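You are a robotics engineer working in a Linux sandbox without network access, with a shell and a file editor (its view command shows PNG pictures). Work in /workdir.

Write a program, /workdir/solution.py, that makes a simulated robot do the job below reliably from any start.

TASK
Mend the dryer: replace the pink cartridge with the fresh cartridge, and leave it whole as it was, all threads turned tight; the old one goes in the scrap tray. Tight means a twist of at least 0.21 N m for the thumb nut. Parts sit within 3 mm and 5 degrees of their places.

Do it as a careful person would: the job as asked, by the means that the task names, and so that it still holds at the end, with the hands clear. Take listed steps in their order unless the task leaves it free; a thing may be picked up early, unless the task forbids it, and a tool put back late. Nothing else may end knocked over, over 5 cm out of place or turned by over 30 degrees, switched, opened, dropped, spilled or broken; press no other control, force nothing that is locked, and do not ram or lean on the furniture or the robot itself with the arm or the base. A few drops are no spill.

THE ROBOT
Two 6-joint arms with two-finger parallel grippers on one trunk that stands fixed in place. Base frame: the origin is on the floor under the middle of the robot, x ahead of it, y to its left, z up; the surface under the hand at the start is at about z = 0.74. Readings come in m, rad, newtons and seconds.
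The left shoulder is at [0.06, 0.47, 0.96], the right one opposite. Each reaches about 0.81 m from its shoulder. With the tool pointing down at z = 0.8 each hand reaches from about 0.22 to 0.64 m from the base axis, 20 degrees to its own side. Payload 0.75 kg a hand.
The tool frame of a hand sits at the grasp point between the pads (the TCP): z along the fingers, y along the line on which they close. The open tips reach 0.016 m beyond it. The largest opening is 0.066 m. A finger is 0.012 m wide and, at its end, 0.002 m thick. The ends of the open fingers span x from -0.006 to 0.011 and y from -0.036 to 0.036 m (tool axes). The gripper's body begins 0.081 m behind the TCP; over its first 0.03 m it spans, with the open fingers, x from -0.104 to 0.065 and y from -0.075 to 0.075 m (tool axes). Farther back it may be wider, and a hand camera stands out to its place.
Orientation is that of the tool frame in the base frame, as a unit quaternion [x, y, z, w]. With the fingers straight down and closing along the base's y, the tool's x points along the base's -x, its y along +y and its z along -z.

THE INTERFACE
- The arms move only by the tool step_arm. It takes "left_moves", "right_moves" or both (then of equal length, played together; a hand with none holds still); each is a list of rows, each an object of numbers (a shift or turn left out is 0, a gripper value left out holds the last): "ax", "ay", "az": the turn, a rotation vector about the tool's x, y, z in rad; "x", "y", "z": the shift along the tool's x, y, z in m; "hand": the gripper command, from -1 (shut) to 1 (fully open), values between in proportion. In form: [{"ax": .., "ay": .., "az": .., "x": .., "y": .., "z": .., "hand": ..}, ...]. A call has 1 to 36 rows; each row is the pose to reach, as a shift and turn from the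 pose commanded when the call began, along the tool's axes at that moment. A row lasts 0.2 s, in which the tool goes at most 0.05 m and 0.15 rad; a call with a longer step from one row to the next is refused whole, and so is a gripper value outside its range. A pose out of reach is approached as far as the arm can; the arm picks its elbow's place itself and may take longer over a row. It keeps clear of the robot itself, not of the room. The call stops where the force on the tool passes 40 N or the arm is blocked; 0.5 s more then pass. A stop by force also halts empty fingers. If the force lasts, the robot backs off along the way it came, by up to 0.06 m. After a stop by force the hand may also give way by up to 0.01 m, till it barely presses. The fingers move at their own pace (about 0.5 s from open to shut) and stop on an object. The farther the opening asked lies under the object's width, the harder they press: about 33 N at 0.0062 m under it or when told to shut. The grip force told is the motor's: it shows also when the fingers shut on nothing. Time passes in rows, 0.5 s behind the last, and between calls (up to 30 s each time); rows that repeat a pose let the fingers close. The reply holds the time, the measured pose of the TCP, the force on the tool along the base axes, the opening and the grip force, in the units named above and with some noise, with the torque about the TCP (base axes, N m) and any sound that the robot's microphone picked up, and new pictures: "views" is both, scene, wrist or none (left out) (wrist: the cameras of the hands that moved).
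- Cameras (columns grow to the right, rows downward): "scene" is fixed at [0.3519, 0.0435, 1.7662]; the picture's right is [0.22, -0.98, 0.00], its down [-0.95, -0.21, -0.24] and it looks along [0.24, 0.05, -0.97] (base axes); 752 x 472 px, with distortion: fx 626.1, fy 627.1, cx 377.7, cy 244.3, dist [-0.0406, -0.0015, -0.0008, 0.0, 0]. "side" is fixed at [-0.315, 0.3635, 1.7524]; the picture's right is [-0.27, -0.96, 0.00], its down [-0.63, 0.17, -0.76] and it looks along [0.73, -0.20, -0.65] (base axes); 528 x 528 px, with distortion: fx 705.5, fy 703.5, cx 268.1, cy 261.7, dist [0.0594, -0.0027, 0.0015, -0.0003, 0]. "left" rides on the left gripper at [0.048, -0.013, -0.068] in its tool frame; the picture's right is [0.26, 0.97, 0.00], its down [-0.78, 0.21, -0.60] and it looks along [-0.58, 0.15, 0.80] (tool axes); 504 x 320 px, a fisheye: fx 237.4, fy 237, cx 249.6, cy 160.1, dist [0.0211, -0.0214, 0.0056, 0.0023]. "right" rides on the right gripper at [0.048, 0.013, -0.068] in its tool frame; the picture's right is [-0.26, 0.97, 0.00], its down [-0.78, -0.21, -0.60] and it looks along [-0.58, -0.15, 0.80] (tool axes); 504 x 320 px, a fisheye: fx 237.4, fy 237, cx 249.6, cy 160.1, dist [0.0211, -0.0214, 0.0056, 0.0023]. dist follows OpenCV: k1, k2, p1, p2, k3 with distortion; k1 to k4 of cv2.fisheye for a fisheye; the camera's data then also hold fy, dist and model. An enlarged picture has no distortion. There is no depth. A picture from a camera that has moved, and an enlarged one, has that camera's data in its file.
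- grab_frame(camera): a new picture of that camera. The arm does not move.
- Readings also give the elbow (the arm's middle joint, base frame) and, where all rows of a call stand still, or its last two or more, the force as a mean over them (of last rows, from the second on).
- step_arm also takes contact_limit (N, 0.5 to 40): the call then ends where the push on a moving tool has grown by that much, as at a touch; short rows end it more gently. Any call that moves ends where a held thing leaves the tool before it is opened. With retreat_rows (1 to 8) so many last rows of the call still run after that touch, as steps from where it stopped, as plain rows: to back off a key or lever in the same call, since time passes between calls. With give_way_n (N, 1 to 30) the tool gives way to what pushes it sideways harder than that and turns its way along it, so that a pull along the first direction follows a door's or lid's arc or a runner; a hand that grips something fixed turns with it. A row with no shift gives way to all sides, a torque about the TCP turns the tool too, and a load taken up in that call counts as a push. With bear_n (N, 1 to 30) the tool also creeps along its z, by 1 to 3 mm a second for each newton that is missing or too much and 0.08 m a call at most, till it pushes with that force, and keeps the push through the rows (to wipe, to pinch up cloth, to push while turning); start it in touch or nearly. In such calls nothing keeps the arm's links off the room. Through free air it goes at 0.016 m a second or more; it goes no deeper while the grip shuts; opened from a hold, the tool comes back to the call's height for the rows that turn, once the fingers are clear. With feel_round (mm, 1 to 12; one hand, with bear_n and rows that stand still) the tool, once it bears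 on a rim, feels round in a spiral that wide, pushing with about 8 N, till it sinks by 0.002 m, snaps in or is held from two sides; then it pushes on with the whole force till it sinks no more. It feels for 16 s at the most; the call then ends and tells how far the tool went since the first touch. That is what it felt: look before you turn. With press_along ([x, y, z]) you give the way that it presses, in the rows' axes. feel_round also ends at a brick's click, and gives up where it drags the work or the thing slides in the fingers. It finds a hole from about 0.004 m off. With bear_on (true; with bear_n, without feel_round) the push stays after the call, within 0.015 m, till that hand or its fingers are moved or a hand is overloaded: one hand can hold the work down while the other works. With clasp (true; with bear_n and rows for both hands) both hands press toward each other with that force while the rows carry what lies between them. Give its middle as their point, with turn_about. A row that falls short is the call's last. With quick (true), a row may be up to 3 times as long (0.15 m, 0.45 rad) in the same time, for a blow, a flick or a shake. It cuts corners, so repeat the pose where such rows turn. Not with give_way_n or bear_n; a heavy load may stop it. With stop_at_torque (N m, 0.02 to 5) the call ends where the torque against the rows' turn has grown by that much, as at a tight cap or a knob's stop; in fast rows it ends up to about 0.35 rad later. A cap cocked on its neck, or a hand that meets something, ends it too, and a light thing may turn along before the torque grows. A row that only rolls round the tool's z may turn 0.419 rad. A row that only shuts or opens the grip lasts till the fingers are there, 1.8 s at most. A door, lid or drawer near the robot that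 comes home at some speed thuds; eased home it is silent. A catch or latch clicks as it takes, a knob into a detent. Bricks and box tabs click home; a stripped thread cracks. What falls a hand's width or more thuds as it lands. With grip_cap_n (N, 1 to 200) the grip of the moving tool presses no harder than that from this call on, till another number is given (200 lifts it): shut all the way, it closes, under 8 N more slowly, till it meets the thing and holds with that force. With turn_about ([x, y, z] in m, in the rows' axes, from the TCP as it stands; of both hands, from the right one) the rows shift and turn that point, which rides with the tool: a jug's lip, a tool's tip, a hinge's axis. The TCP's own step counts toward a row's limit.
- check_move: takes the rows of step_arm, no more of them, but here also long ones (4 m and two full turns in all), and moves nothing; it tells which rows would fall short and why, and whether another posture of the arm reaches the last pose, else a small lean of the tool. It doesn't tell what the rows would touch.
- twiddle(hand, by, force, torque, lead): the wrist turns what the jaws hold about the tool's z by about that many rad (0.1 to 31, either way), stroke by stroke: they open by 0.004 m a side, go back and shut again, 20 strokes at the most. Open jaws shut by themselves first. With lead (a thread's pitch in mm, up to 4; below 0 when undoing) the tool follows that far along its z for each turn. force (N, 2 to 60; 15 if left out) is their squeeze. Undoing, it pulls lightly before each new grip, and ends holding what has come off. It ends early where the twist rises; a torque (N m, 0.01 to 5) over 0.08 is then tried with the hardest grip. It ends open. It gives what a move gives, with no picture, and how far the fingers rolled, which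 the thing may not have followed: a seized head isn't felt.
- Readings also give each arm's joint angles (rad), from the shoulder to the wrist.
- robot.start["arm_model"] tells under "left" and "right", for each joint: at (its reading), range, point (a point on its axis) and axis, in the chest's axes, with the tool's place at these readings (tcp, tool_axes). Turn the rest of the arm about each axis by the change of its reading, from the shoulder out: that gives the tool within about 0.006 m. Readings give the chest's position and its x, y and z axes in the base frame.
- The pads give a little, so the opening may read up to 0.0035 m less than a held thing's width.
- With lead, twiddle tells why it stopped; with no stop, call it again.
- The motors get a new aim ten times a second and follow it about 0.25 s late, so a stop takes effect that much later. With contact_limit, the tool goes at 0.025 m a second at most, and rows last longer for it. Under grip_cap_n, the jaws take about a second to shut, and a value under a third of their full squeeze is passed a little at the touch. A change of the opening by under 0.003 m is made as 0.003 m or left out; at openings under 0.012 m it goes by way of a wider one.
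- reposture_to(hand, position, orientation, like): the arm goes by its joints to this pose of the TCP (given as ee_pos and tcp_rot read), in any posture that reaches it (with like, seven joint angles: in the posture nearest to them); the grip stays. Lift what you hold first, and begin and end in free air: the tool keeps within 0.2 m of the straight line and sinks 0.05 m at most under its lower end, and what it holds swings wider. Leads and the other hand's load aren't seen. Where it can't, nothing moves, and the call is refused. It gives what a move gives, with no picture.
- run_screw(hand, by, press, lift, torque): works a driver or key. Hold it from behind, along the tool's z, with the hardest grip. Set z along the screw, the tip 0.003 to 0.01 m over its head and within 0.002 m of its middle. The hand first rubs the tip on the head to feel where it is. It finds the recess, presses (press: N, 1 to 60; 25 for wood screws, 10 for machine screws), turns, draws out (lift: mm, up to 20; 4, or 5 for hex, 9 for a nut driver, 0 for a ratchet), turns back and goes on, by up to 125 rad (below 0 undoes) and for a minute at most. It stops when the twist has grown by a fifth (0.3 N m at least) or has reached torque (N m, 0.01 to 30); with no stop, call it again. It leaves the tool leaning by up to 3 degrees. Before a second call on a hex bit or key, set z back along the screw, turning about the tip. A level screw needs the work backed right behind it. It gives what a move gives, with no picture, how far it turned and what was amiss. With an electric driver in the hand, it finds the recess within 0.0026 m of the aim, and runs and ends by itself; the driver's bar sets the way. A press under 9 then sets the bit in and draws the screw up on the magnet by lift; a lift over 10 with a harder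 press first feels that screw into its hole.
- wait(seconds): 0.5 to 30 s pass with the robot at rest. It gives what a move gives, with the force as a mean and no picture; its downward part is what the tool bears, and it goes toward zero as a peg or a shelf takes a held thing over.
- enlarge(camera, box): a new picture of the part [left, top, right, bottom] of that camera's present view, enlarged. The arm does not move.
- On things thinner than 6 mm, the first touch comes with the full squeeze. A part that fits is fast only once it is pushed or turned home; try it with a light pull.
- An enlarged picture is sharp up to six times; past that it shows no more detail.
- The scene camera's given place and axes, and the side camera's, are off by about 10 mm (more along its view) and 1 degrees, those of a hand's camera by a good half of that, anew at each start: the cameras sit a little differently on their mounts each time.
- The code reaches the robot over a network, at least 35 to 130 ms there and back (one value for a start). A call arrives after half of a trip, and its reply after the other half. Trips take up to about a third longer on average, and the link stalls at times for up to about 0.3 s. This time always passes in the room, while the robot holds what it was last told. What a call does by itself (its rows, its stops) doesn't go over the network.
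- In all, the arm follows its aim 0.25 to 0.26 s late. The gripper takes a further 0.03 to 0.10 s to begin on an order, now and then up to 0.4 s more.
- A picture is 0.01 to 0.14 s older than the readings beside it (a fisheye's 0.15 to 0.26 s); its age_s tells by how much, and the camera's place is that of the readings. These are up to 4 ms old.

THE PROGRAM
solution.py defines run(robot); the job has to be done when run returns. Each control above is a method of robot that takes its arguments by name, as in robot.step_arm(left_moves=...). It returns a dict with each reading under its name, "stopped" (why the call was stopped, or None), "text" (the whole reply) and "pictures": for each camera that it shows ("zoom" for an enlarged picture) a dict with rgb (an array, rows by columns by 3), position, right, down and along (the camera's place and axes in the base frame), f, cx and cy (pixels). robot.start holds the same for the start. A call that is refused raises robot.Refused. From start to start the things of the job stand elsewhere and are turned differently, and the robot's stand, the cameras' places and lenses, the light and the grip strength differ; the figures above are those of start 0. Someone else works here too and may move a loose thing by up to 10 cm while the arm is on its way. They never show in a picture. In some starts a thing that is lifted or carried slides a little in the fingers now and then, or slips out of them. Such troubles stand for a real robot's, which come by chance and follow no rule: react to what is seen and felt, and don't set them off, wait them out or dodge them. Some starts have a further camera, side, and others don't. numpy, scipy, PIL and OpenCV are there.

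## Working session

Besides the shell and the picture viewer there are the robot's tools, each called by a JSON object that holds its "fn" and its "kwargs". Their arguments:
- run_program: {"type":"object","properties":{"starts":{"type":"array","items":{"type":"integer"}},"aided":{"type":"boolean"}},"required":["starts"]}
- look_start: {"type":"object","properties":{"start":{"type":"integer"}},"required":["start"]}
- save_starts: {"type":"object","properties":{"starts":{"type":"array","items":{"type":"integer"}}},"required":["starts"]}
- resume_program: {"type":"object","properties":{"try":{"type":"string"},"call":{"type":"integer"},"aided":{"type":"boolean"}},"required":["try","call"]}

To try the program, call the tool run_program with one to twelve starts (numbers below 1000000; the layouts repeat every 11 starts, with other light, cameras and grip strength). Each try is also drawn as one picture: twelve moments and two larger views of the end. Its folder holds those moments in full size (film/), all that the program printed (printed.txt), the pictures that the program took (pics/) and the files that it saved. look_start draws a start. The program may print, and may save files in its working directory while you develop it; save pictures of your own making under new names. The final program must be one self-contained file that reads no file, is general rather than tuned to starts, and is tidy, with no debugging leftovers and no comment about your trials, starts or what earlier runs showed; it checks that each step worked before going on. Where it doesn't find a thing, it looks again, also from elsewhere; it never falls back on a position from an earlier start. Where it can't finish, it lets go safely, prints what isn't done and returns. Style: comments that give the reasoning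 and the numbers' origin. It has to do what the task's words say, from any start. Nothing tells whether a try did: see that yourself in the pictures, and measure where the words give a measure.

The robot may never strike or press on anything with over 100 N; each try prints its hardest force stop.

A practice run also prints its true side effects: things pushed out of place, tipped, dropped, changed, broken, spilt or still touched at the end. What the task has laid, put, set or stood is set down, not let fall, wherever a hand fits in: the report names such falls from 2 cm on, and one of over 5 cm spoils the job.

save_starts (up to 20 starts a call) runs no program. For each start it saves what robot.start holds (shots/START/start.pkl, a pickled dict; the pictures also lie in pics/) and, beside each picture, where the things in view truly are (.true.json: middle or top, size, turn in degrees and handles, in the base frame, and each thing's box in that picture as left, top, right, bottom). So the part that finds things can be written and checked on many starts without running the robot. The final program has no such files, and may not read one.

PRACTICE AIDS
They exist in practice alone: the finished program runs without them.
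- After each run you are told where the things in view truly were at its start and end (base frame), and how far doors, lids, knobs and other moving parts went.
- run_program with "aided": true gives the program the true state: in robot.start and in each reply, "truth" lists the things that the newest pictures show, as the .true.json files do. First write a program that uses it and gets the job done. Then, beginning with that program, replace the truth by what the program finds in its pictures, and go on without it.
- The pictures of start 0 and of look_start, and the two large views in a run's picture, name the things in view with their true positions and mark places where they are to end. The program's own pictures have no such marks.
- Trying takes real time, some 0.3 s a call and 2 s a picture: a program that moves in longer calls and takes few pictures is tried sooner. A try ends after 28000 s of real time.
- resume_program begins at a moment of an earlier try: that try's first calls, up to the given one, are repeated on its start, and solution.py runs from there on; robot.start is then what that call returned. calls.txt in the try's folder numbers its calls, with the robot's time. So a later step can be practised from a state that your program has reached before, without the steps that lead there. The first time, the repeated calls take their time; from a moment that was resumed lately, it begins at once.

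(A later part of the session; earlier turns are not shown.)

```bash
cd /workdir; cat src/e_room.py src/f_plan.py
```

```text
# ---------------------------------------------------------------- the table from above

class Survey:
    """A picture from above, laid flat on the table in cells of 2.5 mm."""

    CELL, CORNER, CELLS = 0.0025, np.array([0.05, -0.6]), (440, 700)

    def __init__(self, view):
        self.view = view
        self.grid = self.CORNER + self.CELL * np.dstack(np.indices(self.CELLS))
        pixels = view.project(apply(inv(view.pose), np.dstack([self.grid, np.full(self.CELLS, TABLE_Z)])))
        self.seen = ((pixels > 1) & (pixels < view.size - 2)).all(2)
        self.rgb = sample(cv2.GaussianBlur(view.rgb, (0, 0), 0.8), pixels)
        red, green, blue = np.log(self.rgb + 8).transpose(2, 0, 1)
        # Colours are taken as ratios to the table's, which fills most of the space
        # in front of the robot; that takes out the light and the camera's cast.
        colour = np.dstack([red - green, blue - green, green])
        ahead = self.seen & (abs(self.grid - (0.5, 0.15)) < (0.2, 0.3)).all(2)
        table = np.median(colour[ahead if ahead.any() else self.seen], 0)
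        self.red, self.blue, self.light = (colour - table).transpose(2, 0, 1)
        self.yellow = self.seen & (self.blue < -0.5)
        # Glare makes the table as white as paper, but it has no edges.  So the bare table
        # is every smooth patch that on the whole has the table's colour.
        smooth = cv2.GaussianBlur(colour * (2, 2, 1), (0, 0), 1.0)
        self.steep = norm(np.dstack(np.gradient(smooth, axis=(0, 1))), axis=2)
        count, patches = cv2.connectedComponents(((self.steep < 0.04) & self.seen).astype(np.uint8), connectivity=4)
        self.bare = np.zeros(self.CELLS, bool)
        for label in np.flatnonzero(np.bincount(patches.ravel(), minlength=count)[1:] > 400) + 1:
            patch = patches == label
            if abs(np.median(self.red[patch])) < 0.09 and abs(np.median(self.blue[patch])) < 0.12:
                self.bare |= patch & (self.blue > -0.25) & (self.light > -1.0)
        self.room = cv2.distanceTransform(self.bare.astype(np.uint8), cv2.DIST_L2, 5) * self.CELL

    def share(self, mask, inner, outer):
        """For each cell, the share of the ring around it that the mask covers."""
        reach = int(outer / self.CELL)
        radius = norm(np.indices((2 * reach + 1,) * 2) - reach, axis=0) * self.CELL
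        ring = ((radius >= inner) & (radius <= outer)).astype(np.float32)
        return cv2.filter2D(mask.astype(np.float32), -1, ring / ring.sum())

    def changes(self, earlier):
        """Where the picture differs from an earlier one of the same camera by more than grain and soft
        shadows do.  Even the clear jacket darkens the table by a tenth."""
        step = cv2.GaussianBlur(np.log((self.rgb + 30) / (earlier.rgb + 30)), (0, 0), 1.0)
        shade = cv2.medianBlur((128 + 200 * step).clip(0, 255).astype(np.uint8), 51) / 200 - 0.64
        step = norm(step - shade, axis=2)
        return (step > 0.04 + 4 * np.median(step[earlier.bare])) & self.seen

    def disc(self, radius):
        return cv2.getStructuringElement(cv2.MORPH_ELLIPSE, (2 * round(radius / self.CELL) + 1,) * 2)

    def hidden(self, things, margin=0.005):
        """The cells that (pose, shape)s hide from the camera."""
        cover, eye = np.zeros(self.CELLS, np.uint8), self.view.pose[:3, 3]
        for pose, shape in things:
            for piece in shape:
                rays = apply(pose, piece.points) - eye
                spots = eye[:2] + rays[:, :2] * (TABLE_Z - eye[2]) / np.minimum(rays[:, 2:], -0.005)
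                cells = ((spots.clip(-20, 20) - self.CORNER) / self.CELL).astype(np.int32)
                cv2.fillConvexPoly(cover, cv2.convexHull(cells[:, ::-1].copy()), 1)
        return cv2.dilate(cover, self.disc(margin)) > 0

    def foreign(self, things):
        """The cells within 10 mm of what is not bare table, a thin line, or one of the things with its shadow."""
        rest = (~self.bare & ~self.hidden(things, 0.035)).astype(np.uint8)
        return cv2.dilate(cv2.erode(rest, self.disc(0.005)), self.disc(0.015)) > 0

    def table_top(self):
        """The cells well inside the table's outline."""
        corners = cv2.convexHull(cv2.findNonZero(self.bare.astype(np.uint8)))
        return cv2.erode(cv2.fillConvexPoly(np.zeros(self.CELLS, np.uint8), corners, 1), self.disc(0.015)) > 0

    def walls(self, square):
        """Walls along the table's far edges, which run along the axes of this pose."""
        ways = [axis * np.sign(axis[0]) for axis in square[:3, :2].T]
        return [Piece([1000 * (((self.grid[self.bare] @ way[:2]).max() + depth) * way + along * np.cross(UP, way) + height * UP)
                       for depth in (0, 0.3) for along in (-1, 1) for height in (0.7, 1.4)]) for way in ways]

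    def peaks(self, merit, apart, height, count):
        """The foot points of things that show at this height where the merit is highest."""
        places, eye = [], self.view.pose[:3, 3]
        while len(places) < count and merit.max() > 0.01:
            spot = self.grid[np.unravel_index(merit.argmax(), self.CELLS)]
            merit = merit * (norm(self.grid - spot, axis=2) > apart)
            places.append(np.r_[spot + (eye[:2] - spot) * height / (eye[2] - TABLE_Z), TABLE_Z])
        return places

    def islands(self, mask, radius, height, count=3):
        """The best places for a patch of the mask with bare table around it, unlike the leaflet's drawings."""
        mask = mask & self.seen
        merit = self.share(mask, 0, radius) - self.share(mask, radius + 0.02, radius + 0.045)
        return self.peaks(merit * self.share(self.bare, radius + 0.025, radius + 0.05)**2, radius + 0.02, height, count)

    def find(self, shape, places, yaws=(0.0,)):
        """The pose at one of the places in which the shape fits the picture best, or None."""
        to_camera, doubt = inv(self.view.pose), spread(0.015, 0.015, 0.002, 0.01, 0.01, 0.2)
        fits = [match(self.view, shape, to_camera @ standing(place, yaw), doubt, tries=0, reach=12)
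                for place in places for yaw in yaws]
        best = max(fits, key=lambda fit: fit.score, default=None)
        if best is None or best.score < 0.2:
            return None
        pose = self.view.pose @ best.pose
        return standing(np.r_[pose[:2, 3], TABLE_Z], np.arctan2(pose[1, 0], pose[0, 0]))

    def leaflet(self, dryer):
        """A wedge that holds the leaflet, the nearest large white sheet: it rises from its foot
        by 0.27 m over 0.19 m.  An empty list if there is none."""
        white = self.seen & ~self.bare & (self.light > -0.3) & (self.red > 0.07) & (self.blue > -0.15)
        sheet = cv2.morphologyEx(white.astype(np.uint8), cv2.MORPH_OPEN, np.ones((5, 5), np.uint8))
        sheet = cv2.morphologyEx(sheet, cv2.MORPH_CLOSE, np.ones((5, 5), np.uint8))
        edges = []
        for contour in cv2.findContours(sheet, cv2.RETR_EXTERNAL, cv2.CHAIN_APPROX_SIMPLE)[0]:
            if cv2.contourArea(contour) * self.CELL**2 < 0.02:
                continue
            filled = cv2.fillPoly(np.zeros_like(sheet), [contour], 1)
            core = cv2.erode(filled, np.ones((13, 13), np.uint8))  # drops the lid where it seems to touch
            cells = np.argwhere(filled & cv2.dilate(core, np.ones((15, 15), np.uint8))).astype(np.int32)
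            if len(cells):
                corners = self.CORNER + self.CELL * cv2.approxPolyDP(cv2.convexHull(cells), 8, True)[:, 0]
                edges += [(a, b) for a, b in zip(corners, np.roll(corners, -1, 0)) if norm(a - b) > 0.15]
        if not edges:
            return []
        a, b = min(edges, key=lambda edge: norm(np.linspace(*edge, 20) - dryer[:2], axis=1).min())
        along = np.r_[b - a, 0] / norm(b - a)
        back = np.cross(UP, along) * np.sign(np.cross(UP, along)[:2] @ (a - dryer[:2]))
        ends = np.r_[a, TABLE_Z] - 0.01 * along, np.r_[b, TABLE_Z] + 0.01 * along
        return [Piece([1000 * (end + depth * back + height * UP) for end in ends
                       for depth, height in ((0, 0), (0.19, 0.27), (0.25, 0.27), (0.25, 0))])]

    @classmethod
    def at(cls, values, positions):
        """What a map of the cells holds at these places; beyond its border, nothing."""
        cells = np.round((positions[..., :2] - cls.CORNER) / cls.CELL).astype(int)
        inside = ((cells >= 0) & (cells < cls.CELLS)).all(-1)
        return values[cells[..., 0] * inside, cells[..., 1] * inside] * inside


# ---------------------------------------------------------------- choosing grips, places and paths

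def tool_axes(heading, lean=0.0):
    """Fingers down and leaning toward the heading, the camera on the other side."""
    return turn(UP * heading) @ turn([0, np.pi - lean, 0])


def backed(tool, distance):
    return moved(tool, -distance * tool[:3, 2])


def nominal_hold(part, lean):
    """A part's pose in the tool frame when it is pinched in the middle of the finger tips.
    The upright nut is held on the tool's axis instead, so that the wrist alone can turn it.
    A fallen part is taken up to 4 mm nearer the hand, to keep the tips off the table."""
    pinch = (0 if part.upper is NUT and lean == 0 else 0.003, 0, 0.013)
    height = part.grip + 0.004 * np.cos(lean) * part.fallen
    return frame(None, pinch) @ inv(frame(tool_axes(0, lean), UP * height))


def gripper_points(hand, gap):
    """Points all over fingers, camera and body (as the robot's description gives it), in the tool frame."""
    points = [finger.points[:4] * (1 - share) + finger.points[4:] * share
              for finger in fingers(gap, whole=True) for share in (0, 0.1, 0.25, 0.45, 0.7, 1)]
    points += [corners.mean(0, keepdims=True) for corners in points]
    points.append(hand.eye[:3, 3] + np.array(list(itertools.product((-0.013, 0.013), repeat=3))))
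    body = np.array(list(itertools.product(np.linspace(-0.104, 0.065, 10), np.linspace(-0.075, 0.075, 9),
                                           (-0.081, -0.105, -0.13))))
    outer = (body == body.min(0))[:, :2].any(1) | (body == body.max(0)).any(1)
    return np.vstack(points + [body[outer]])


Place = namedtuple("Place", "kind pose")  # kind: "rod", "tray", "table", or "fallen" for all else
Posture = namedtuple("Posture", "cost tool")
Grip = namedtuple("Grip", "cost hand lean hold source")
Leg = namedtuple("Leg", "cost grip place")


class Bench:
    """What stands where, and how the hands can get at it."""

    OVER_ROD = ROD_TOP + 0.012  # a part's foot passes this high, so that a small slide does not snag it

    def __init__(self, left, right):
        self.left, self.right = self.hands = left, right
        # Nut and lid tip upright by themselves from 68 and 80 degrees on, where their middles pass their rims.
        self.nut = Part("nut", NUT, NUT_UNDERSIDE, 0.1355, [(0.006, 0.0315), (0.0085, 0.0315)], (0, 90, 180), (45, 95))
        self.lid = Part("lid", LID, LID_UNDERSIDE, 0.108, [(0.02, 0.028), (0.01, 0.058)], (0, 90, 136, 180), (72, 136))
        self.jacket = Part("jacket", JACKET, JACKET_UNDERSIDE, 0.024, [(0.068, 0.056)])
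        self.pink = Part("pink cartridge", CARTRIDGE, CARTRIDGE_UNDERSIDE, 0.031, [(0.054, 0.04)])
        self.fresh = Part("fresh cartridge", CARTRIDGE, CARTRIDGE_UNDERSIDE, 0.031, [(0.054, 0.04)])
        self.parts = [self.nut, self.lid, self.jacket, self.pink, self.fresh]
        self.survey = self.dryer = self.tray = None
        self.fixtures = [block((-300, 200), (-600, 600), (700, 930))]  # the trunk; leaflet and walls follow
        self.foreign = self.clutter = np.zeros(Survey.CELLS, bool)     # unknown things, and those on the table

    def seat(self, part):
        return Place("rod", moved(self.dryer, UP * part.seat))

    def on_dryer(self, pose):
        """How far off the rod's axis a part's foot is, and how high."""
        foot = pose[:3, 3] - self.dryer[:3, 3]
        return norm(foot[:2]), foot[2]

    def place_of(self, part):
        if part.on_rod:
            return Place("rod", part.pose)
        if (abs(apply(inv(self.tray), part.middle())[:2]) < (0.06, 0.055)).all():
            return Place("tray", part.pose)
        stands = part.pose[2, 2] > 0.99 and part.pose[2, 3] < TABLE_Z + 0.008
        return Place("table" if stands else "fallen", part.pose)

    def loose(self, but=None):
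        """The parts that stand about, but for one and for what the hands hold."""
        return [part for part in self.parts if part.pose is not None and not part.lost
                and part not in (but, self.left.part, self.right.part)]

    def things(self, but=None, dryer=True):
        """The (pose, solid shape) of all that is known to stand about."""
        found = [(part.pose, part.hull) for part in self.loose(but) if dryer or not part.on_rod]
        found += [(self.dryer, DRYER_HULL)] * dryer + [(self.tray, TRAY_HULL), (np.eye(4), self.fixtures)]
        return [thing for thing in found if thing[0] is not None]

    @staticmethod
    def clearance(points, things):
        """The least distance from the things of a set of points, or of each of several sets."""
        return np.min([piece.distance(apply(inv(pose), points)).min(-1) for pose, shape in things for piece in shape], 0)

    def headroom(self, points):
        """Likewise, the least height over the table.  Clutter counts as 85 mm high; goggles have 74."""
        floor = TABLE_Z + 0.085 * Survey.at(self.clutter, points)
        return (points[..., 2] - floor).min(-1)

    # ---- postures

    def joints_for(self, hand, tool):
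        """The joints for a tool pose, with the elbow up and the wrist not flipped."""
        out = tool[:3, 3] - 0.2 * tool[:3, 2] - hand.chain.shoulder  # the wrist is 0.2 m behind the TCP
        waist = -np.arctan2(out[1], out[0])
        pitch = np.clip(angle_between(tool[:3, 2], out * (1, 1, 0)) - 0.4, 0.5, 1.6)
        joints = np.array([waist, 0.6, 1.3, 0.0, pitch, 0.0])
        unrolled = hand.chain.pose(joints)
        rest = swing(tool[:3, 2], unrolled[:3, 2]) @ tool[:3, :3]
        joints[5] = np.clip(-turn_vector(unrolled[:3, :3].T @ rest)[2], -3, 3)
        return hand.joints_for(tool, joints)

    def strain(self, hand, tool):
        """How awkward a tool pose is: a nearly straight elbow or wrist, a twisted forearm, a long roll."""
        if norm(tool[:3, 3] - 0.2 * tool[:3, 2] - hand.chain.shoulder) > 0.61:  # upper arm and forearm
            return np.inf
        joints = self.joints_for(hand, tool)
        miss = untwist(inv(tool) @ hand.pose_at(joints))
        _, _, elbow, forearm, wrist, roll = joints
        if norm(miss[:3]) > 0.002 or norm(miss[3:]) > 0.02 or wrist < 0.25 or abs(forearm) > 1.7 or abs(roll) > 2.9:
            return np.inf
        return 3 * max(0, 0.75 - elbow) + 3 * max(0, 0.5 - wrist) + 0.2 * abs(forearm) + 0.15 * abs(roll)

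    def opening(self, part):
        """Wide, so that the camera sees the part; less so round a fallen one, which may lie against something."""
        return min(0.066, part.width + (0.026 if part.pose[2, 2] > 0.99 else 0.014))

    def standoff(self, part):
        """How far back along the tool the finger tips are 20 mm clear of a part."""
        return 0.023 + (part.height - part.grip if part.pose[2, 2] > 0.9 else part.radius + 0.01)

    def lift(self, part, place):
        """How far a part rises to be clear of its place.  In a new posture the height is up to 20 mm unsure."""
        if place.kind == "rod":
            return self.dryer[2, 3] + self.OVER_ROD - place.pose[2, 3]
        return 0.055 if place.kind == "tray" else 0.028

    def posture(self, hand, part, hold, place):
        """The best way round for a hand to hold a part at a place, or None."""
        axis, foot = place.pose[:3, 2], place.pose[:3, 3]
        across = np.cross(UP, foot - hand.chain.shoulder if abs(axis[2]) > 0.9 else axis)
        across = np.cross(axis, np.cross(across, axis))
        across /= norm(across)
        start = frame(np.column_stack([np.cross(across, axis), across, axis]), foot)
        pads = hold[1, :2]
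        things = self.things(part, dryer=place.kind != "rod")
        points = gripper_points(hand, self.opening(part))
        floor = min(TABLE_Z, apply(place.pose, part.skin)[:, 2].min())
        best = Posture(np.inf, None)
        for spin in np.radians(sorted(range(-165, 181, 15), key=abs)):
            tool = start @ frame(turn(UP * (spin + np.arctan2(pads[0], pads[1])))) @ inv(hold)
            slant = angle_between(tool[:3, 2], -UP)
            cost = 0.75 * slant + 4 * max(0, slant - 0.8) + 2 * abs(tool[2, 1])  # best from above, pads upright
            if slant > 1.1 or cost >= best.cost or cost + self.strain(hand, tool) >= best.cost:
                continue
            poses = [tool, moved(tool, UP * self.lift(part, place)), backed(tool, self.standoff(part))]
            swept = np.vstack([apply(pose, points) for pose in poses])
            gap = self.clearance(swept, things)
            if gap < 0 or apply(tool, points)[:, 2].min() < floor + 0.001:
                continue
            cost += max(self.strain(hand, pose) for pose in poses)
            cost += 50 * max(0, 0.03 - gap) + 1000 * max(0, 0.009 - gap) + 12 * (self.headroom(swept) < -0.005)
            if cost < best.cost:
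                best = Posture(cost, tool)
            if best.cost < 0.15 * abs(spin):  # no farther roll can do better
                break
        return None if best.tool is None else best

    # ---- who takes a part where

    def grips(self, part, source, for_rod):
        """The ways to take a part from a place, the straighter ones first.  On the rod the tool stays
        nearly upright, or its camera would not see the dryer.  A part that lies over is taken aslant,
        so that a swing of the hand from one side to the other rights it."""
        sources = [source]
        if source.kind == "rod" or for_rod:
            leans = [0] if part is self.nut else [0, 5, 10]
        elif source.pose[2, 2] > 0.99:
            leans = [0, 15, 25, 35, 45, 55]
        else:
            leans = [sign * lean for lean in (0, 20, 35, 42, 48, 55, 70, 90, 105, 122, 130, 150, 180)
                     for sign in (1, -1)][1:-1]
            if part.either_end:
                sources.append(Place(source.kind, source.pose @ twist([0, 0, part.height, np.pi, 0, 0])))
        for lean, hand, source in itertools.product(np.radians(leans), self.hands, sources):
            hold = nominal_hold(part, lean)
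            if take := self.posture(hand, part, hold, source):
                yield Grip(take.cost + 0.3 * (hand is self.right), hand, lean, hold, source)

    def leg(self, part, grips, targets):
        """The best way to carry a part to one of the targets in one go, or None."""
        best = None
        for grip in grips:
            if best and best.cost <= 1.5 * abs(grip.lean):
                break
            for rank, target in enumerate(targets):
                price = grip.cost + 0.5 * (rank > 0)
                give = (not best or price < best.cost) and self.posture(grip.hand, part, grip.hold, target)
                if give and (not best or price + give.cost < best.cost):
                    best = Leg(price + give.cost, grip, target)
        return best

    def direct(self, part, source, targets):
        return self.leg(part, self.grips(part, source, targets[0].kind == "rod"), targets)

    def tray_places(self):
        """The middle, and a spot toward each shoulder that leaves a cartridge 15 mm to the walls."""
        spots = [np.zeros(3)]
        for hand in (self.left, self.right):
            toward = apply(inv(self.tray), hand.chain.shoulder) * (1, 1, 0)
            spots.append(toward / abs(toward).max() * 0.02)
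        return [Place("tray", standing(apply(self.tray, spot) + UP * TRAY_FLOOR)) for spot in spots]

    def free_spots(self, part):
        """Spots of bare table with their price, the handiest first and each 30 mm from those before."""
        spots = np.array([(x, y, TABLE_Z) for x in np.arange(0.26, 0.8, 0.02) for y in np.arange(-0.5, 0.8, 0.02)])

        def apart(position):
            return norm((spots - position)[:, :2], axis=1)

        room = Survey.at(self.survey.room, spots)
        nearest = np.min([apart(other.middle()) for other in self.loose(part)]
                         + [apart(self.dryer[:3, 3]), apart(self.tray[:3, 3]) - 0.05], 0)
        target = self.targets(part)[0]
        cost = apart(part.middle()) + apart(target.pose[:3, 3])
        cost += 8 * (0.13 - nearest).clip(0) + 4 * (0.08 - room).clip(0) + 6 * (0.35 - spots[:, 0]).clip(0)
        if target.kind == "rod" and part is not self.fresh:  # keep out of the cartridges' way
            cost += sum(2 * (0.25 - apart(busy[:3, 3])).clip(0) for busy in (self.tray, self.fresh.pose))
        if target.kind == "rod" or part.on_rod:  # upright, a hand gets 0.59 m from its shoulder
            cost[np.minimum(*(apart(hand.chain.shoulder) for hand in self.hands)) > 0.58] = np.inf
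        cost[(nearest < 0.085) | (room < part.radius + 0.025)] = np.inf
        while np.isfinite(cost).any():
            spot, price = spots[cost.argmin()], cost.min()
            cost[apart(spot) < 0.03] = np.inf
            yield spot, price

    def stopover(self, part, grips):
        """A leg to a spot of bare table from which the part can go on to where it belongs, or None."""
        found = []
        for spot, price in itertools.islice(self.free_spots(part), 60):
            place = Place("table", standing(spot))
            there = self.leg(part, grips, [place])
            if there and (onward := self.direct(part, place, self.targets(part))):
                found.append(there._replace(cost=there.cost + onward.cost + 4 * price))
            if len(found) == 3:
                break
        return min(found, key=lambda leg: leg.cost, default=None)

    def tumble(self, part, grips):
        """A leg that turns a fallen part as far as one swing of the hand can, or None.  The part then
        tips upright by itself, or lies so that the next swing will right it; at worst it only gets more room."""
        spots = [spot for spot, _ in itertools.islice(self.free_spots(part), 12)]
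        now = angle_between(part.pose[:3, 2], UP)
        tilts = [np.pi / 2] if part.either_end else [stage for stage in part.stages if stage < now - 0.2] + [now]
        for tilt, spot, heading in itertools.product(tilts, spots, np.arange(8) * np.pi / 4):
            place = Place("fallen", part.resting(spot, tilt, heading))
            there = self.leg(part, grips, [place])
            onward = Place("table", part.resting(spot, max([0] + [s for s in part.stages if s < tilt - 0.2]), heading))
            if there and (tilt < 1.5 or self.direct(part, place, [onward])):
                return there
        return None

    def targets(self, part):
        return self.tray_places() if part is self.pink else [self.seat(part)]

    def aside(self, part, grips):
        """A leg that ends on the table."""
        leg = self.stopover(part, grips) or part.fallen and self.tumble(part, grips)
        if not leg:
            raise Trouble(f"no hand can take the {part.name} where it has to go")
        return leg

    def plan(self, part, goal):
        """The next leg of a part's way to the "table", the "tray" or the "rod"."""
        source = self.place_of(part)
        return (goal != "table" and self.direct(part, source, self.targets(part))
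                or self.aside(part, list(self.grips(part, source, False))))

    # ---- paths

    def travel(self, hand, goal):
        """Takes the hand to a pose by the lowest path that keeps 30 mm from everything, or less where
        its ends have less.  It also keeps the elbow bent, since a straight one reads friction as a blow."""
        hand.error = hand.nearest_fix(self.joints_for(hand, goal))[0]
        end, start = self.joints_for(hand, goal), hand.pose
        points = gripper_points(hand, hand.gap)
        if hand.part:
            points = np.vstack([points, apply(hand.hold, hand.part.skin[::3])])
        things = self.things()

        def spare(path):
            poses = np.array([hand.pose_at(joints) for joints in path])
            swept = np.array([apply(pose, points) for pose in poses])
            room = np.minimum(self.clearance(swept, things), self.headroom(swept) + 0.008)
            wanted = np.min([room[k] - 0.002 + 0.2 * norm(poses[:, :3, 3] - poses[k, :3, 3], axis=1) for k in (0, -1)], 0)
            if room.min() < min(0.004, wanted.min()):
                return -np.inf
            bend = path[:, 2].min() - min(0.62, path[0, 2], path[-1, 2]) + 0.03
            return min((room - wanted.clip(max=0.03)).min(), 0.1 * bend)

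        def by_joints(a, b):
            count = int(max(abs(b - a).sum() / 0.1, abs(b - a)[:3].sum() * 0.7 / 0.025)) + 1
            return list(np.linspace(a, b, count + 1)[1:])

        sideways = np.cross(UP, goal[:3, 3] - start[:3, 3])
        sideways /= max(norm(sideways), 1e-6)
        best = (-np.inf, None)
        for rise, detour in itertools.product((0, 0.025, 0.05, 0.09, 0.13, 0.18), (0, 0.07, -0.07, 0.14, -0.14)):
            height = max(start[2, 3], goal[2, 3]) + rise
            up = [hand.joints] + hand.straight(hand.joints, moved(start, UP * (height - start[2, 3])), 0.02)
            down = ([end] + hand.straight(end, moved(goal, UP * (height - goal[2, 3])), 0.02))[::-1]
            middle = (up[-1] + down[0]) / 2
            if detour:
                middle = hand.joints_for(moved(hand.pose_at(middle), detour * sideways), middle)
            corners = up + [middle] + down
            path = [joints for a, b in zip(corners, corners[1:]) for joints in by_joints(a, b)]
            best = max(best, (spare(np.array([hand.joints] + path)), path), key=lambda option: option[0])
            if best[0] >= 0:
                break
        if best[1] is None:
            raise Trouble(f"there is no clear path for the {hand.side} hand")
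        hand.follow(hand.thinned(best[1]))

    def hover(self, hand, heading=0.5):
        """Takes the hand above the leaflet's top.  As it stands, this parks it close to its shoulder and
        swung to the left: that takes the left hand off the work and the right one away from the wall."""
        position = hand.chain.shoulder + (0.3 * np.cos(heading), 0.3 * np.sin(heading), 0.11)
        if norm(hand.pose[:3, 3] - position) > 0.04:
            self.travel(hand, frame(tool_axes(heading), position))
```

```bash
cd /workdir; sed -n 1,310p src/g_job.py
```

```text
# ---------------------------------------------------------------- finding things

class Finder(Bench):
    """Keeps the bench's picture of the world true."""

    def __init__(self, robot):
        super().__init__(Hand(robot, "left"), Hand(robot, "right"))
        self.robot = robot
        self.scene = View(robot.start["pictures"]["scene"]).pose
        self.covered = None  # the cells that the parts hid in the first survey

    def overview(self):
        height, width = self.robot.start["pictures"]["scene"]["rgb"].shape[:2]
        return View(self.robot.enlarge(camera="scene", box=[0, 0, width, height])["pictures"]["zoom"], self.scene)

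    def vantages(self):
        """The table from one place after another, each with the hand that looks: the scene camera
        first, with the arms out of its way, then the hands from high up."""
        for hand in self.hands:
            self.hover(hand)
        yield None, Survey(self.overview())
        for hand, heading in ([(self.left, heading) for heading in (-0.3, -0.9, 0.3, 0.9)]
                              + [(self.right, heading) for heading in (0.9, 0.3)]):
            self.hover(self.left if hand is self.right else self.right)
            self.hover(hand, heading)
            view = hand.look(0.6, 0.3)
            view.pose = hand.camera
            yield hand, Survey(view)

    def close_up(self, camera, pose, point):
        """The 0.18 m around a point, enlarged.  A hand's fisheye maps angles, the scene camera tangents."""
        lens = self.robot.start["pictures"][camera]
        ray = apply(inv(pose), point)
        scale = 1 / ray[2] if camera == "scene" else np.arctan2(norm(ray[:2]), ray[2]) / norm(ray[:2])
        half, size = lens["f"] * 0.09 / norm(ray), np.array(lens["rgb"].shape[1::-1])
        middle = np.clip((lens["cx"], lens["cy"]) + lens["f"] * scale * ray[:2], half, size - half)
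        box = [int(v) for v in (*(middle - half), *(middle + half))]
        return View(self.robot.enlarge(camera=camera, box=box)["pictures"]["zoom"], pose)

    def whole_dryer(self):
        return (BASE[:3] + [lathe([(28, 24), (28, 114)])]
                + [piece.raised(part.seat) for part in (self.lid, self.nut) for piece in part.upper])

    def find_tray(self, top):
        tray = top.find(TRAY, top.islands(top.yellow, 0.06, 0.02, 1), np.arange(8) * np.pi / 8)
        self.tray = self.tray if tray is None else tray

    def look_round(self):
        """Finds dryer, fresh cartridge, tray and leaflet."""
        for _, top in self.vantages():
            self.survey = self.survey or top
            if self.dryer is None:
                navy = (top.blue > 0.12) & (top.light < -0.45) & (top.red < 0.08)
                self.dryer = top.find(self.whole_dryer(), top.islands(navy, 0.05, 0.024), np.arange(8) * np.pi / 8)
            if self.dryer is not None and self.fresh.pose is None:
                blue = (top.blue > 0.3) & (top.red < -0.1) & (norm(top.grid - self.dryer[:2, 3], axis=2) > 0.065)
                self.fresh.pose = top.find(CARTRIDGE, top.islands(blue, 0.02, 0.04))
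            if self.tray is None:
                self.find_tray(top)
            if self.fresh.pose is not None and self.tray is not None:
                break
        else:
            raise Trouble("the dryer, the fresh cartridge or the tray is not to be seen")
        self.fixtures[1:] = self.survey.leaflet(self.dryer[:3, 3])
        for part in (self.nut, self.lid, self.jacket, self.pink):
            part.pose, part.on_rod, part.doubt = self.seat(part).pose, True, ON_THE_ROD

    def meet_dryer(self):
        """Finds the dryer with the hand camera.  It is bolted down, so it is the landmark from now on."""
        hand = self.left
        hand.find_eye()
        out = self.dryer[:3, 3] - hand.chain.shoulder
        doubt = spread(0.02, 0.02, 0.0005, 0.001, 0.001, 0.04)
        for swivel, height in ((0, 0.22), (0.8, 0.24), (-0.8, 0.24)):
            axes = tool_axes(np.arctan2(out[1], out[0]) + swivel)
            self.travel(hand, frame(axes, self.dryer[:3, 3] + height * UP + 0.04 * axes[:, 0]))
            view = hand.look(0.55, 0.1)
            # From far off the square base looks the same after a quarter turn.
            found = max((hand.sight(view, self.whole_dryer(), self.dryer @ standing(np.zeros(3), yaw), doubt,
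                                    tries=24, reach=60) for yaw in (0, np.pi / 2)), key=lambda s: s.score)
            if found.score > CLEAR:
                break
        else:
            raise Trouble("the hand camera does not find the dryer")
        # Once the dryer is the landmark, all that is left unsure is what the picture leaves open.
        hand.believe(found._replace(doubt=spread(0.001, 0.001, 0.001, 0.005, 0.005, 0.005)))
        offset = (found.pose - self.dryer)[:3, 3] * (1, 1, 0)
        self.scene = self.survey.view.pose = moved(self.scene, offset)
        self.survey, self.tray = Survey(self.survey.view), moved(self.tray, offset)
        yaw = np.arctan2(found.pose[1, 0], found.pose[0, 0])
        # Half a turn changes only the side of the nozzles, and there the table is not bare.
        self.dryer = min((standing(found.pose[:3, 3], yaw + half) for half in (0, np.pi)),
                         key=lambda pose: Survey.at(self.survey.room, apply(pose, NOZZLE_TIPS)).sum())
        for part in self.parts:
            part.pose = self.seat(part).pose if part.on_rod else moved(part.pose, offset)

    def map_room(self):
        """Notes what else stands about.  A second picture shows what the parked left arm hid in the first."""
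        self.fixtures[1:] = self.survey.leaflet(self.dryer[:3, 3]) + self.survey.walls(self.dryer)
        known, second = self.things() + [(self.tray, TRAY)], Survey(self.overview())
        self.foreign = self.survey.foreign([thing for thing in known if thing[1] is not self.fixtures])
        self.clutter = self.survey.foreign(known) & second.foreign(known) & (self.survey.table_top() | second.table_top())
        self.covered = self.survey.hidden([(part.pose, part.hull) for part in self.parts], 0.01)

    def sight_dryer(self, hand, view):
        mounted = [(part.pose, part.hull) for part in self.parts if part.on_rod and part is not hand.part]
        found = hand.sight(view, BASE, self.dryer, np.zeros((6, 6)), mounted)
        if found.score > CLEAR:
            hand.believe(found)
        return found.score > CLEAR

    def sight_part(self, hand, part):
        """Looks for a part where it should be, and takes the news."""
        view = hand.look()
        if part.on_rod:
            self.sight_dryer(hand, view)
            part.pose = moved(self.dryer, UP * self.on_dryer(part.pose)[1])
        others = [(other.pose, other.hull) for other in self.parts
                  if other is not part and not (other.on_rod and part.on_rod)]
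        # The small black nut shows its tilt poorly, and on the dryer the base's rims pass for a part's foot.
        vague = part.on_rod or part is self.nut and part.doubt is not LEANING and abs(part.pose[2, 2]) > 0.9
        found = hand.sight(view, part.shape(), part.pose, part.own_doubt(part.pose, part.doubt), others,
                           anchor=UP * 0.8 * part.height if vague else None)
        if found.score < SEEN + 0.05 * bool(part.unproven) or norm(found.error[:3]) > 0.025:
            raise Trouble(f"the {part.name} is not where it was")
        if part is self.nut and not collar_agrees(view, inv(hand.corrected(hand.read, found.error) @ hand.eye) @ found.pose):
            raise Trouble("the nut lies the other way round")
        hand.believe(found)
        part.pose, part.doubt = found.pose, ON_THE_ROD if part.on_rod else SEEN_CLOSE

    def sight_hold(self, hand, view):
        """Measures how the part sits in the fingers: the pads centre it, but it can slide and swing between them."""
        about_pads, best = carry_over(inv(hand.hold) @ frame(None, (0, 0, 0.013))), None
        for play in (1, 3):
            doubt = spread(0.002 * play, 0.0007, 0.003 * play, 0.015, 0.06 * play, 0.01)
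            doubt = about_pads @ doubt @ about_pads.T + spread(0, 0, 0, 0, 0, 0.4)
            fit = match(view, hand.part.shape(), inv(hand.eye) @ hand.hold, doubt, hand.in_the_way()[:1],
                        tries=16 * play)
            if not best or fit.score > best.score + 0.02:
                best = fit
            if best.score > SURE:
                break
        if best.score > SEEN:
            hand.hold = hand.eye @ best.pose
        return best.score > SEEN

    # ---- a part that has slipped or has been moved

    def suspects(self, part, hand, top):
        """The spots that show something new which no known thing accounts for, the likeliest first, and how
        likely each cell is to show the part.  New is what differs from the first survey or, where that has
        no bare table to compare with, what has edges."""
        known = self.things(part) + [(hand.pose, fingers(hand.gap, whole=True))] if hand else self.things(part)[:-1]
        changed = np.zeros(top.CELLS, bool) if hand else top.changes(self.survey) & ~self.covered
        unknown = top.seen if hand else self.covered
        cells = ((changed | unknown) & ~top.hidden(known, 0.01 if hand else 0.005)) * np.where(self.foreign, 0.35 * (not hand), 1)
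        size = max(part.radius, part.height / 2)
        merit = cv2.GaussianBlur((cells * (changed | (top.steep > 0.03))).astype(np.float32), (0, 0), 0.6 * size / top.CELL)
        away = norm(top.grid - part.middle()[:2], axis=2)
        merit *= (merit > 0.1) * (merit >= cv2.dilate(merit, top.disc(0.01))) / (1 + (away / 0.3)**2)
        return top.peaks(merit, size, min(part.radius, part.height / 2), 6), cells

    def search(self, part):
        """Finds a part anew, and tells whether that is beyond doubt.  If it was lost over the rod or
        shows nowhere else, it has likely slid back down the rod, where it shows poorly from afar."""
        seat, best = self.seat(part).pose @ frame(None, UP * 0.005 * (part is self.nut)), (0.0, None)
        for hand, top in self.vantages():
            if not hand:
                self.find_tray(top)
            score, pose = self.scan(part, hand, top)
            if score > best[0]:
                best = score, self.borne(part, pose, top.view.pose)
            if (self.next_on_rod(part) and not part.misses(seat)
                    and best[0] < (SURE if self.on_dryer(part.pose)[0] < 0.015 else SEEN)):
                best = CLEAR, (seat, ON_THE_ROD)
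            if best[0] >= CLEAR:
                break
        if best[0] < SEEN / 2:
            raise Trouble(f"the {part.name} is nowhere to be seen")
        part.pose, part.doubt = best[1]
        part.lost, part.on_rod = False, part.pose is seat
        part.unproven.append(part.pose)
        return best[0] > SURE

    def scan(self, part, hand, top):
        """The best (score, pose) on the suspect spots: first for each way in which the part can rest
        on a table, then, on the likeliest two, for any tilt, since it may lean on something."""
        spots, cells = self.suspects(part, hand, top)
        views, best = {}, (0.0, None)
        any_tilt = np.radians(np.arange(22.5, 90 if part.either_end else 180, 22.5))
        for index, leaning in [(i, False) for i in range(len(spots))] + [(i, True) for i in range(len(spots[:2]))]:
            if best[0] > (CLEAR + 0.05 if leaning else SURE):
                break
            if index not in views:
                views[index] = self.close_up(hand.side if hand else "scene", top.view.pose, spots[index] + UP * part.radius)
            for tilt in any_tilt if leaning else part.rests:
                count = 1 if np.sin(tilt) < 0.1 else 12 if part.either_end and not leaning else 24
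                for heading in np.arange(count) * np.pi / 12:
                    score, pose = self.try_pose(views[index], part, part.resting(spots[index], tilt, heading), leaning)
                    if score > best[0]:  # it has to cover cells that may show it, too
                        score *= min(1, cells[top.hidden([(pose, part.hull)], 0)].mean() / 0.5)
                        best = max(best, (score, pose), key=lambda option: option[0])
        return best

    def next_on_rod(self, part):
        below = {self.nut: [self.lid], self.lid: [self.jacket], self.jacket: [self.pink, self.fresh]}.get(part)
        return any(other.on_rod for other in below) if below else not any(other.on_rod for other in self.parts)

    def try_pose(self, view, part, pose, leaning):
        """How well a part fits the picture near a pose, and where.  A leaning pose has to fit a little better."""
        to_camera, tip = inv(view.pose), 0.15 if leaning else 0.03
        doubt = part.own_doubt(pose, spread(0.02, 0.02, 0.015, tip, tip, 0.15))
        blockers = [(to_camera @ where, shape) for where, shape in self.things(part)[:-1]]
        reach = int(view.f * 0.02 / norm((to_camera @ pose)[:3, 3]))
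        fit = match(view, part.shape(pose), to_camera @ pose, doubt, blockers, tries=0, reach=reach)
        pose = view.pose @ fit.pose
        score = fit.score - 0.1 * part.misses(pose) - 0.05 * leaning
        if part.upper is CARTRIDGE:  # the two differ only in colour: blue has 1.5 times its red and more
            blueness = view.blueness(apply(fit.pose, np.linspace(0.01, 0.07, 20)[:, None] * UP))
            score *= (np.percentile(blueness, 80) > 1.4) == (part is self.fresh)
        if part is self.nut and not collar_agrees(view, fit.pose):
            score *= 0.5
        return score, pose

    def borne(self, part, pose, camera):
        """From afar the distance is unsure, so the part is slid along the line of sight until it rests
        on the table or on what stands there.  Gives its pose and doubt."""
        middle, things = part.middle(pose), self.things(part)
        ray = camera[:3, 3] - middle
        tilt = angle_between(pose[:3, 2], UP)
        rest = min(part.rests, key=lambda rest: abs(rest - tilt))
        leaning = abs(rest - tilt) > 0.12
        pose = part.resting(middle, tilt if leaning else rest, np.arctan2(pose[1, 2], pose[0, 2]))
        pose = moved(pose, middle - part.middle(pose))
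        for height in np.arange(0, 0.04, 0.004):
            pose = moved(pose, ray / ray[2] * (TABLE_Z + height - apply(pose, part.skin)[:, 2].min()))
            gap = self.clearance(apply(pose, part.skin), things)
            if gap > -0.005:
                break
        return pose, LEANING if leaning or gap < 0.004 else SEEN_FROM_AFAR


# ---------------------------------------------------------------- the job

class Job(Finder):
    PITCH = 0.00125  # the rod is an M8
    TIGHT = 0.33     # N m beyond friction: 0.21 is asked, and the gears may swallow a quarter
    ROLL = 2.7       # a stroke goes from -ROLL to ROLL of the wrist's 3.05

    # ---- picking up

    def approach(self, part, grip):
        """Brings the open hand before a part and looks at it.  Gives the tool's pose for the grip,
        or None if the part lies so differently that a new plan is called for."""
        hand, part.pose = grip.hand, grip.source.pose
        self.hover(self.right if hand is self.left else self.left)
        if not hand.eye_known:
            hand.find_eye()
        grasp = self.posture(hand, part, grip.hold, grip.source).tool
        hand.open(self.opening(part))
        self.travel(hand, backed(grasp, self.standoff(part) + 2 * np.sqrt(part.doubt[0, 0])))
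        self.sight_part(hand, part)
        shift = norm(part.middle() - part.middle(grip.source.pose))
        if shift < 0.015 and angle_between(part.pose[:3, 2], grip.source.pose[:3, 2]) < 0.15:
            return carried(grasp, grip.source.pose, part.pose)
        return None

    def pick(self, part, grip):
        """Takes a part and lifts it clear; False if that needs a new plan."""
        hand, grasp = grip.hand, self.approach(part, grip)
        if grasp is None:
            return False
        near = backed(grasp, self.standoff(part) - 0.012)
        hand.line(near)
        hand.settle(near, within=0.0015)
        hand.line(grasp)
        for _ in range(3):
            if hand.borne > 7 and not part.on_rod:  # the finger tips are on the table
                grasp = moved(grasp, UP * (hand.pose[2, 3] - grasp[2, 3] + 0.002))
                hand.relax()
                hand.line(grasp)
        before = part.pose
        self.sight_part(hand, part)
        hand.settle(carried(grasp, before, part.pose), within=0.0006 if part is self.nut else 0.001)
        if part is self.nut and part.on_rod:
            self.unscrew(hand)
        else:
            self.pinch(hand, part)
        part.on_rod = False
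        self.raise_part(hand, grip.source)
        return True

    def pinch(self, hand, part):
        hold = inv(hand.pose) @ part.pose
        hand.shut()
        if not -0.005 < hand.gap - part.width < 0.002:  # the pads give by up to 3.5 mm
            raise Trouble(f"the fingers did not close on the {part.name}")
        hold[1, 3] -= apply(hold, UP * part.grip)[1]
        hand.part, hand.hold = part, hold
        part.unproven.clear()

    def raise_part(self, hand, place):
        foot = place.pose[:3, 3] + UP * self.lift(hand.part, place)
        for _ in range(3):
            rest = foot - (hand.pose @ hand.hold)[:3, 3]
            if rest[2] < 0.004:
                break
            hand.line(moved(hand.pose, rest if place.kind == "rod" else UP * rest[2]), 0.008)
            self.sight_hold(hand, hand.look())
```

```bash
cd /workdir; sed -n 310,610p src/g_job.py
```

```text
    # ---- putting down

    def lower(self, hand, goal, stride):
        """Takes the part straight down to the tool's goal, unless something bears it first.  Friction
        hides a light touch in the force reading, but the hand stays behind its aim, with about
        1 N per mm.  In free air, too, it sticks for a step or two, but not for four."""
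        foot, heights, stuck, free = hand.hold[:3, 3], [hand.pose[2, 3]], False, max(0, hand.borne)
        while (miss := hand.miss(goal, foot))[2] < -0.001:
            step = 0.002 if stuck else np.clip(-miss[2], 0.002, stride)
            if step > 0.004:
                hand.line(moved(goal, -UP * (miss[2] + step)))
            else:
                hand.creep(np.r_[0.7 * miss[:2], -step], foot, stuck)  # a full correction would overshoot
            heights.append(hand.pose[2, 3])
            stuck = heights[-2] - heights[-1] < step / 2
            if len(heights) > 4 and heights[-5] - heights[-1] < 0.0022 or stuck and hand.borne > free + 14:
                return False
        return True

    def let_go(self, hand):
        part = hand.part
        opening = self.opening(part)
        hand.relax()
        part.pose = hand.pose @ hand.hold
        hand.open(opening)
        hand.line(backed(hand.pose, self.standoff(part)))

    def tray_has_moved(self):
        """Whether the scene camera sees more than 4 square cm of yellow off the tray's place."""
        top = Survey(self.overview())
        around = apply(inv(self.tray), np.dstack([top.grid, np.zeros(top.CELLS)]))[..., :2]
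        off = (abs(around) > 0.095).any(2) & (norm(around, axis=2) < 0.2) & ~self.survey.yellow
        return (top.yellow & off).sum() * top.CELL**2 > 0.0004

    def set_down(self, hand, place):
        part = hand.part
        for place in [place] + self.tray_places() * (place.kind == "tray"):
            if posture := self.posture(hand, part, hand.hold, place):
                break
        else:
            raise Trouble(f"the {part.name} sits too crooked in the fingers for its place")
        self.travel(hand, moved(posture.tool, UP * self.lift(part, place)))
        if place.kind == "tray" and self.tray_has_moved():
            raise Trouble("the tray has been moved")
        before = posture.tool @ hand.hold
        self.sight_hold(hand, hand.look())
        tool = carried(posture.tool, posture.tool @ hand.hold, before)
        hand.line(moved(tool, UP * self.lift(part, place)))
        if self.lower(hand, moved(tool, UP * 0.014), 0.006) and self.lower(hand, moved(tool, -UP * 0.025), 0.003):
            raise Trouble(f"nothing bears the {part.name}")
        if hand.pose[2, 3] > tool[2, 3] + 0.024:
            self.survey.room[norm(self.survey.grid - place.pose[:2, 3], axis=2) < 0.08] = 0
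            raise Trouble(f"something is in the way of the {part.name}")
        self.let_go(hand)
        if place.kind == "fallen":
            part.lost = True
        else:
            part.pose, part.doubt = standing(np.r_[part.pose[:2, 3], place.pose[2, 3]]), SEEN_CLOSE
            self.sight_part(hand, part)

    # ---- onto the rod

    def over_rod(self, hand, tool, height):
        """The tool pose, turned as little as may be, that holds the part upright on the rod's axis."""
        return carried(tool, tool @ hand.hold, moved(self.dryer, UP * height))

    def sight_both(self, hand):
        """The pose of the held part, from a look at it and at the dryer."""
        view = hand.look()
        if not (self.sight_hold(hand, view) and self.sight_dryer(hand, view)):
            raise Trouble(f"the {hand.part.name} and the dryer are not to be seen together")
        return hand.pose @ hand.hold

    def line_up(self, hand, tool, shift):
        """Brings the part's foot just over the rod, looking until the camera has nothing more to correct."""
        for _ in range(4):
            tool = self.over_rod(hand, tool, ROD_TOP + 0.006)
            hand.settle(moved(tool, shift), hand.hold[:3, 3], 0.001)
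            believed = hand.pose @ hand.hold
            if norm((self.sight_both(hand) - believed)[:2, 3]) < 0.0005:
                break
        return tool

    def thread_on(self, hand):
        """Gets the part's hole over the rod's tip.  Each miss is followed by an aim 1 mm to another side."""
        part = hand.part
        posture = self.posture(hand, part, hand.hold, self.seat(part))
        if not posture:
            raise Trouble(f"the {part.name} sits too crooked in the fingers for the rod")
        # From beside the rod the camera sees the rod's tip, which the part hides later.
        tool = self.over_rod(hand, posture.tool, self.OVER_ROD)
        self.travel(hand, moved(tool, tool[:3, :2] @ (-0.005, -0.045 * np.sign(hand.eye[1, 3]))))
        self.sight_both(hand)
        for attempt in range(7):
            hand.line(self.over_rod(hand, tool, self.OVER_ROD))
            if part is self.nut:
                hand.check_hold(self.wind_to(hand, self.ROLL))
                tool = hand.pose
            shift = 0.001 * (attempt > 0) * np.array([np.cos(attempt * 2.1), np.sin(attempt * 2.1), 0])
            tool = self.line_up(hand, tool, shift)
            if self.lower(hand, moved(self.over_rod(hand, tool, ROD_TOP - 0.011), shift), 0.002):
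                if part is self.nut:
                    raise Trouble("the nut passes the rod by")
                return tool
            if self.on_tip(self.sight_both(hand)):
                return tool
        raise Trouble(f"the {part.name} does not go onto the rod")

    def on_tip(self, pose):
        """Whether the rod's tip is in a part's hole.  The nut sinks 3 mm before the thread takes it;
        a part that has missed stays within 1 mm of the top."""
        aside, height = self.on_dryer(pose)
        return aside < 0.002 and height < ROD_TOP - 0.0015

    def mount(self, hand):
        part = hand.part
        tool = self.thread_on(hand)
        if part is not self.nut:
            self.slide_home(hand, tool)
        elif norm(hand.hold[:2, 3]) < 0.0012:  # off the wrist's axis, it is turned only after a new grip
            hand.check_hold(self.wind_to(hand, -self.ROLL, 0.25))
        self.let_go(hand)
        part.on_rod, part.doubt = True, ON_THE_ROD
        part.pose = moved(self.dryer, UP * self.on_dryer(part.pose)[1])

    def slide_home(self, hand, tool):
        """Lowers the part onto its seat; where it hangs on a rim, it is tried 1.2 mm to another side."""
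        part = hand.part
        for attempt in range(5):
            shift = 0.0012 * (attempt > 0) * np.array([np.cos(attempt * 1.6), np.sin(attempt * 1.6), 0])
            home = moved(self.over_rod(hand, tool, part.seat), shift)
            if attempt:
                hand.line(moved(home, UP * (hand.pose[2, 3] - home[2, 3] + 0.004)))
            if self.lower(hand, moved(home, UP * 0.014), 0.008):
                self.lower(hand, moved(home, -UP * 0.008), 0.002)
            self.sight_hold(hand, hand.look())
            if self.on_dryer(hand.pose @ hand.hold)[1] < part.seat + 0.0025:
                return
        if self.on_dryer(hand.pose @ hand.hold)[1] > part.seat + 0.012:
            raise Trouble(f"the {part.name} sticks on the rod")

    def secure(self, part):
        """Checks a part on the rod against the task's 3 mm, and tightens the nut.  At that height
        a part lies flat on its seat: 5 degrees of tilt would lift its middle by more than 2 mm."""
        grip = next(self.grips(part, self.place_of(part), True), None)
        if not grip or self.approach(part, grip) is None:
            return False
        if part is self.nut:
            return self.on_tip(part.pose) and self.tighten(grip.hand)
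        aside, height = self.on_dryer(part.pose)
        return aside < 0.003 and abs(height - part.seat) < 0.0025

    # ---- the thread

    def wind_to(self, hand, roll, stride=0.4, **options):
        return hand.roll(hand.joints[5] - roll, stride, **options)

    def centre_on_nut(self, hand, height):
        """Sets the open hand upright on the rod's axis, with the nut's foot at this height."""
        tool = frame(swing(hand.pose[:3, 2], -UP) @ hand.pose[:3, :3])
        hand.settle(moved(tool, self.dryer[:3, 3] + UP * (height + nominal_hold(self.nut, 0)[2, 3])))
        self.nut.pose = moved(self.dryer, UP * height)

    def comes_away(self, hand):
        """Pulls with 7 mm of the arm's spring.  On the thread the nut gives 0.4 mm at most."""
        start = hand.pose
        hand.line(moved(start, UP * 0.007))
        if hand.pose[2, 3] - start[2, 3] > 0.002:
            return True
        hand.relax()
        return False

    def unscrew(self, hand):
        height = self.on_dryer(self.nut.pose)[1]
        for _ in range(14):  # it takes six turns, or seven strokes
            hand.open(self.nut.width + 0.012)
            hand.check_hold(self.wind_to(hand, -self.ROLL))
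            self.centre_on_nut(hand, height)
            self.pinch(hand, self.nut)
            hand.check_hold(self.wind_to(hand, self.ROLL))
            if self.comes_away(hand):
                return
            height = min(height + self.PITCH * self.ROLL / np.pi, ROD_TOP - 0.002)
        raise Trouble("the nut does not come off")

    def regrip_nut(self, hand):
        """Winds the open hand back for a new stroke.  Tells the wrist's friction, read as it ran free."""
        hand.open(self.nut.width + 0.012)
        hand.check_hold(self.wind_to(hand, self.ROLL))
        friction = abs(hand.torque[2])
        self.sight_part(hand, self.nut)
        self.centre_on_nut(hand, self.on_dryer(self.nut.pose)[1])
        self.pinch(hand, self.nut)
        return friction

    def tighten(self, hand):
        """Runs the nut down until the twist rises, then on in small steps; tells whether it is tight
        on its seat.  The seat gives 0.3 N m a radian.  Near 0.4 N m the fingers ride over the nut's
        corners; then they take a new grip."""
        frictions, best = [], 0.0
        for stroke in range(12):
            frictions.append(self.regrip_nut(hand))
            above = self.on_dryer(self.nut.pose)[1] - self.nut.seat
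            if above > 0.005:  # not yet a turn on the thread
                if stroke > 3:
                    break
                self.lower(hand, moved(hand.pose, -UP * 0.01), 0.002)
            stopped = self.wind_to(hand, -self.ROLL, 0.25, stop_at_torque=0.2)
            hand.relax()
            if stopped and above < 0.0025:
                break
        for _ in range(5 if stopped and above < 0.0025 else 0):
            frictions.append(self.regrip_nut(hand))
            twists, gap = [0.0], hand.gap
            while best < self.TIGHT and len(twists) < 40 and hand.gap > gap - 0.0012 and twists[-1] > max(twists) - 0.1:
                hand.check_hold(hand.roll(0.07))
                twists.append(hand.torque[2] - np.median(frictions))
                best = max(best, np.mean(twists[-2:]))  # a single reading is 0.02 N m unsure
            if best >= self.TIGHT:
                break
        hand.open(self.opening(self.nut))
        hand.line(backed(hand.pose, self.standoff(self.nut)))
        self.twist = best
        return best > 0.27

    # ---- the whole

    def carry(self, leg):
        if leg.place.kind == "rod":
            self.mount(leg.grip.hand)
        else:
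            self.set_down(leg.grip.hand, leg.place)

    def get_clear(self, hand, part):
        """After a mishap: stands down what the hand still carries, or opens it and takes it up."""
        for _ in range(3):
            try:
                if hand.part and not part.on_rod:
                    held = hand.pose @ hand.hold
                    self.raise_part(hand, Place("rod" if self.on_dryer(held)[0] < 0.03 else "table", held))
                    self.carry(self.aside(part, [Grip(0, hand, 0, hand.hold, None)]))
                elif hand.pose[2, 3] < hand.chain.shoulder[2] + 0.07:
                    hand.open(max(hand.gap, self.opening(part)))
                    hand.line(moved(hand.pose, UP * 0.04))
                return
            except Trouble as trouble:
                print(f"While getting clear: {trouble}")
        if hand.part:
            self.lower(hand, moved(hand.pose, UP * (TABLE_Z - hand.pose[2, 3])), 0.004)
            self.let_go(hand)

    def bring(self, part, goal):
        """Gets a part onto the "table", into the "tray" or onto the "rod", whatever happens on the way."""
        for _ in range(14):
            sure = not part.lost or self.search(part) or goal == "tray"  # what is in doubt is put in place anew
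            fixes = [len(hand.fixes) for hand in self.hands]
            try:
                if sure and self.place_of(part).kind == goal and (goal != "rod" or self.secure(part)):
                    return
                leg = self.plan(part, goal)
                if self.pick(part, leg.grip):
                    self.carry(leg)
            except Trouble as trouble:
                print(f"Trying again: {trouble}")
                for hand, count in zip(self.hands, fixes):
                    self.get_clear(hand, part)
                    del hand.fixes[count:]  # they may stem from a false sighting
                part.lost, part.on_rod = True, False
        raise Trouble(f"the {part.name} would not go to the {goal}")

    def work(self):
        self.look_round()
        self.meet_dryer()
        self.map_room()
        for part in (self.nut, self.lid, self.jacket):
            self.bring(part, "table")
        self.bring(self.pink, "tray")
        for part in (self.fresh, self.jacket, self.lid, self.nut):
            self.bring(part, "rod")
        self.pink.lost = True  # a last look, since someone else works here too
        self.bring(self.pink, "tray")
        for hand in self.hands:
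            self.hover(hand)


def run(robot):
    job = Job(robot)
    try:
        job.work()
    except Trouble as trouble:
        print("Not done:", trouble)
```

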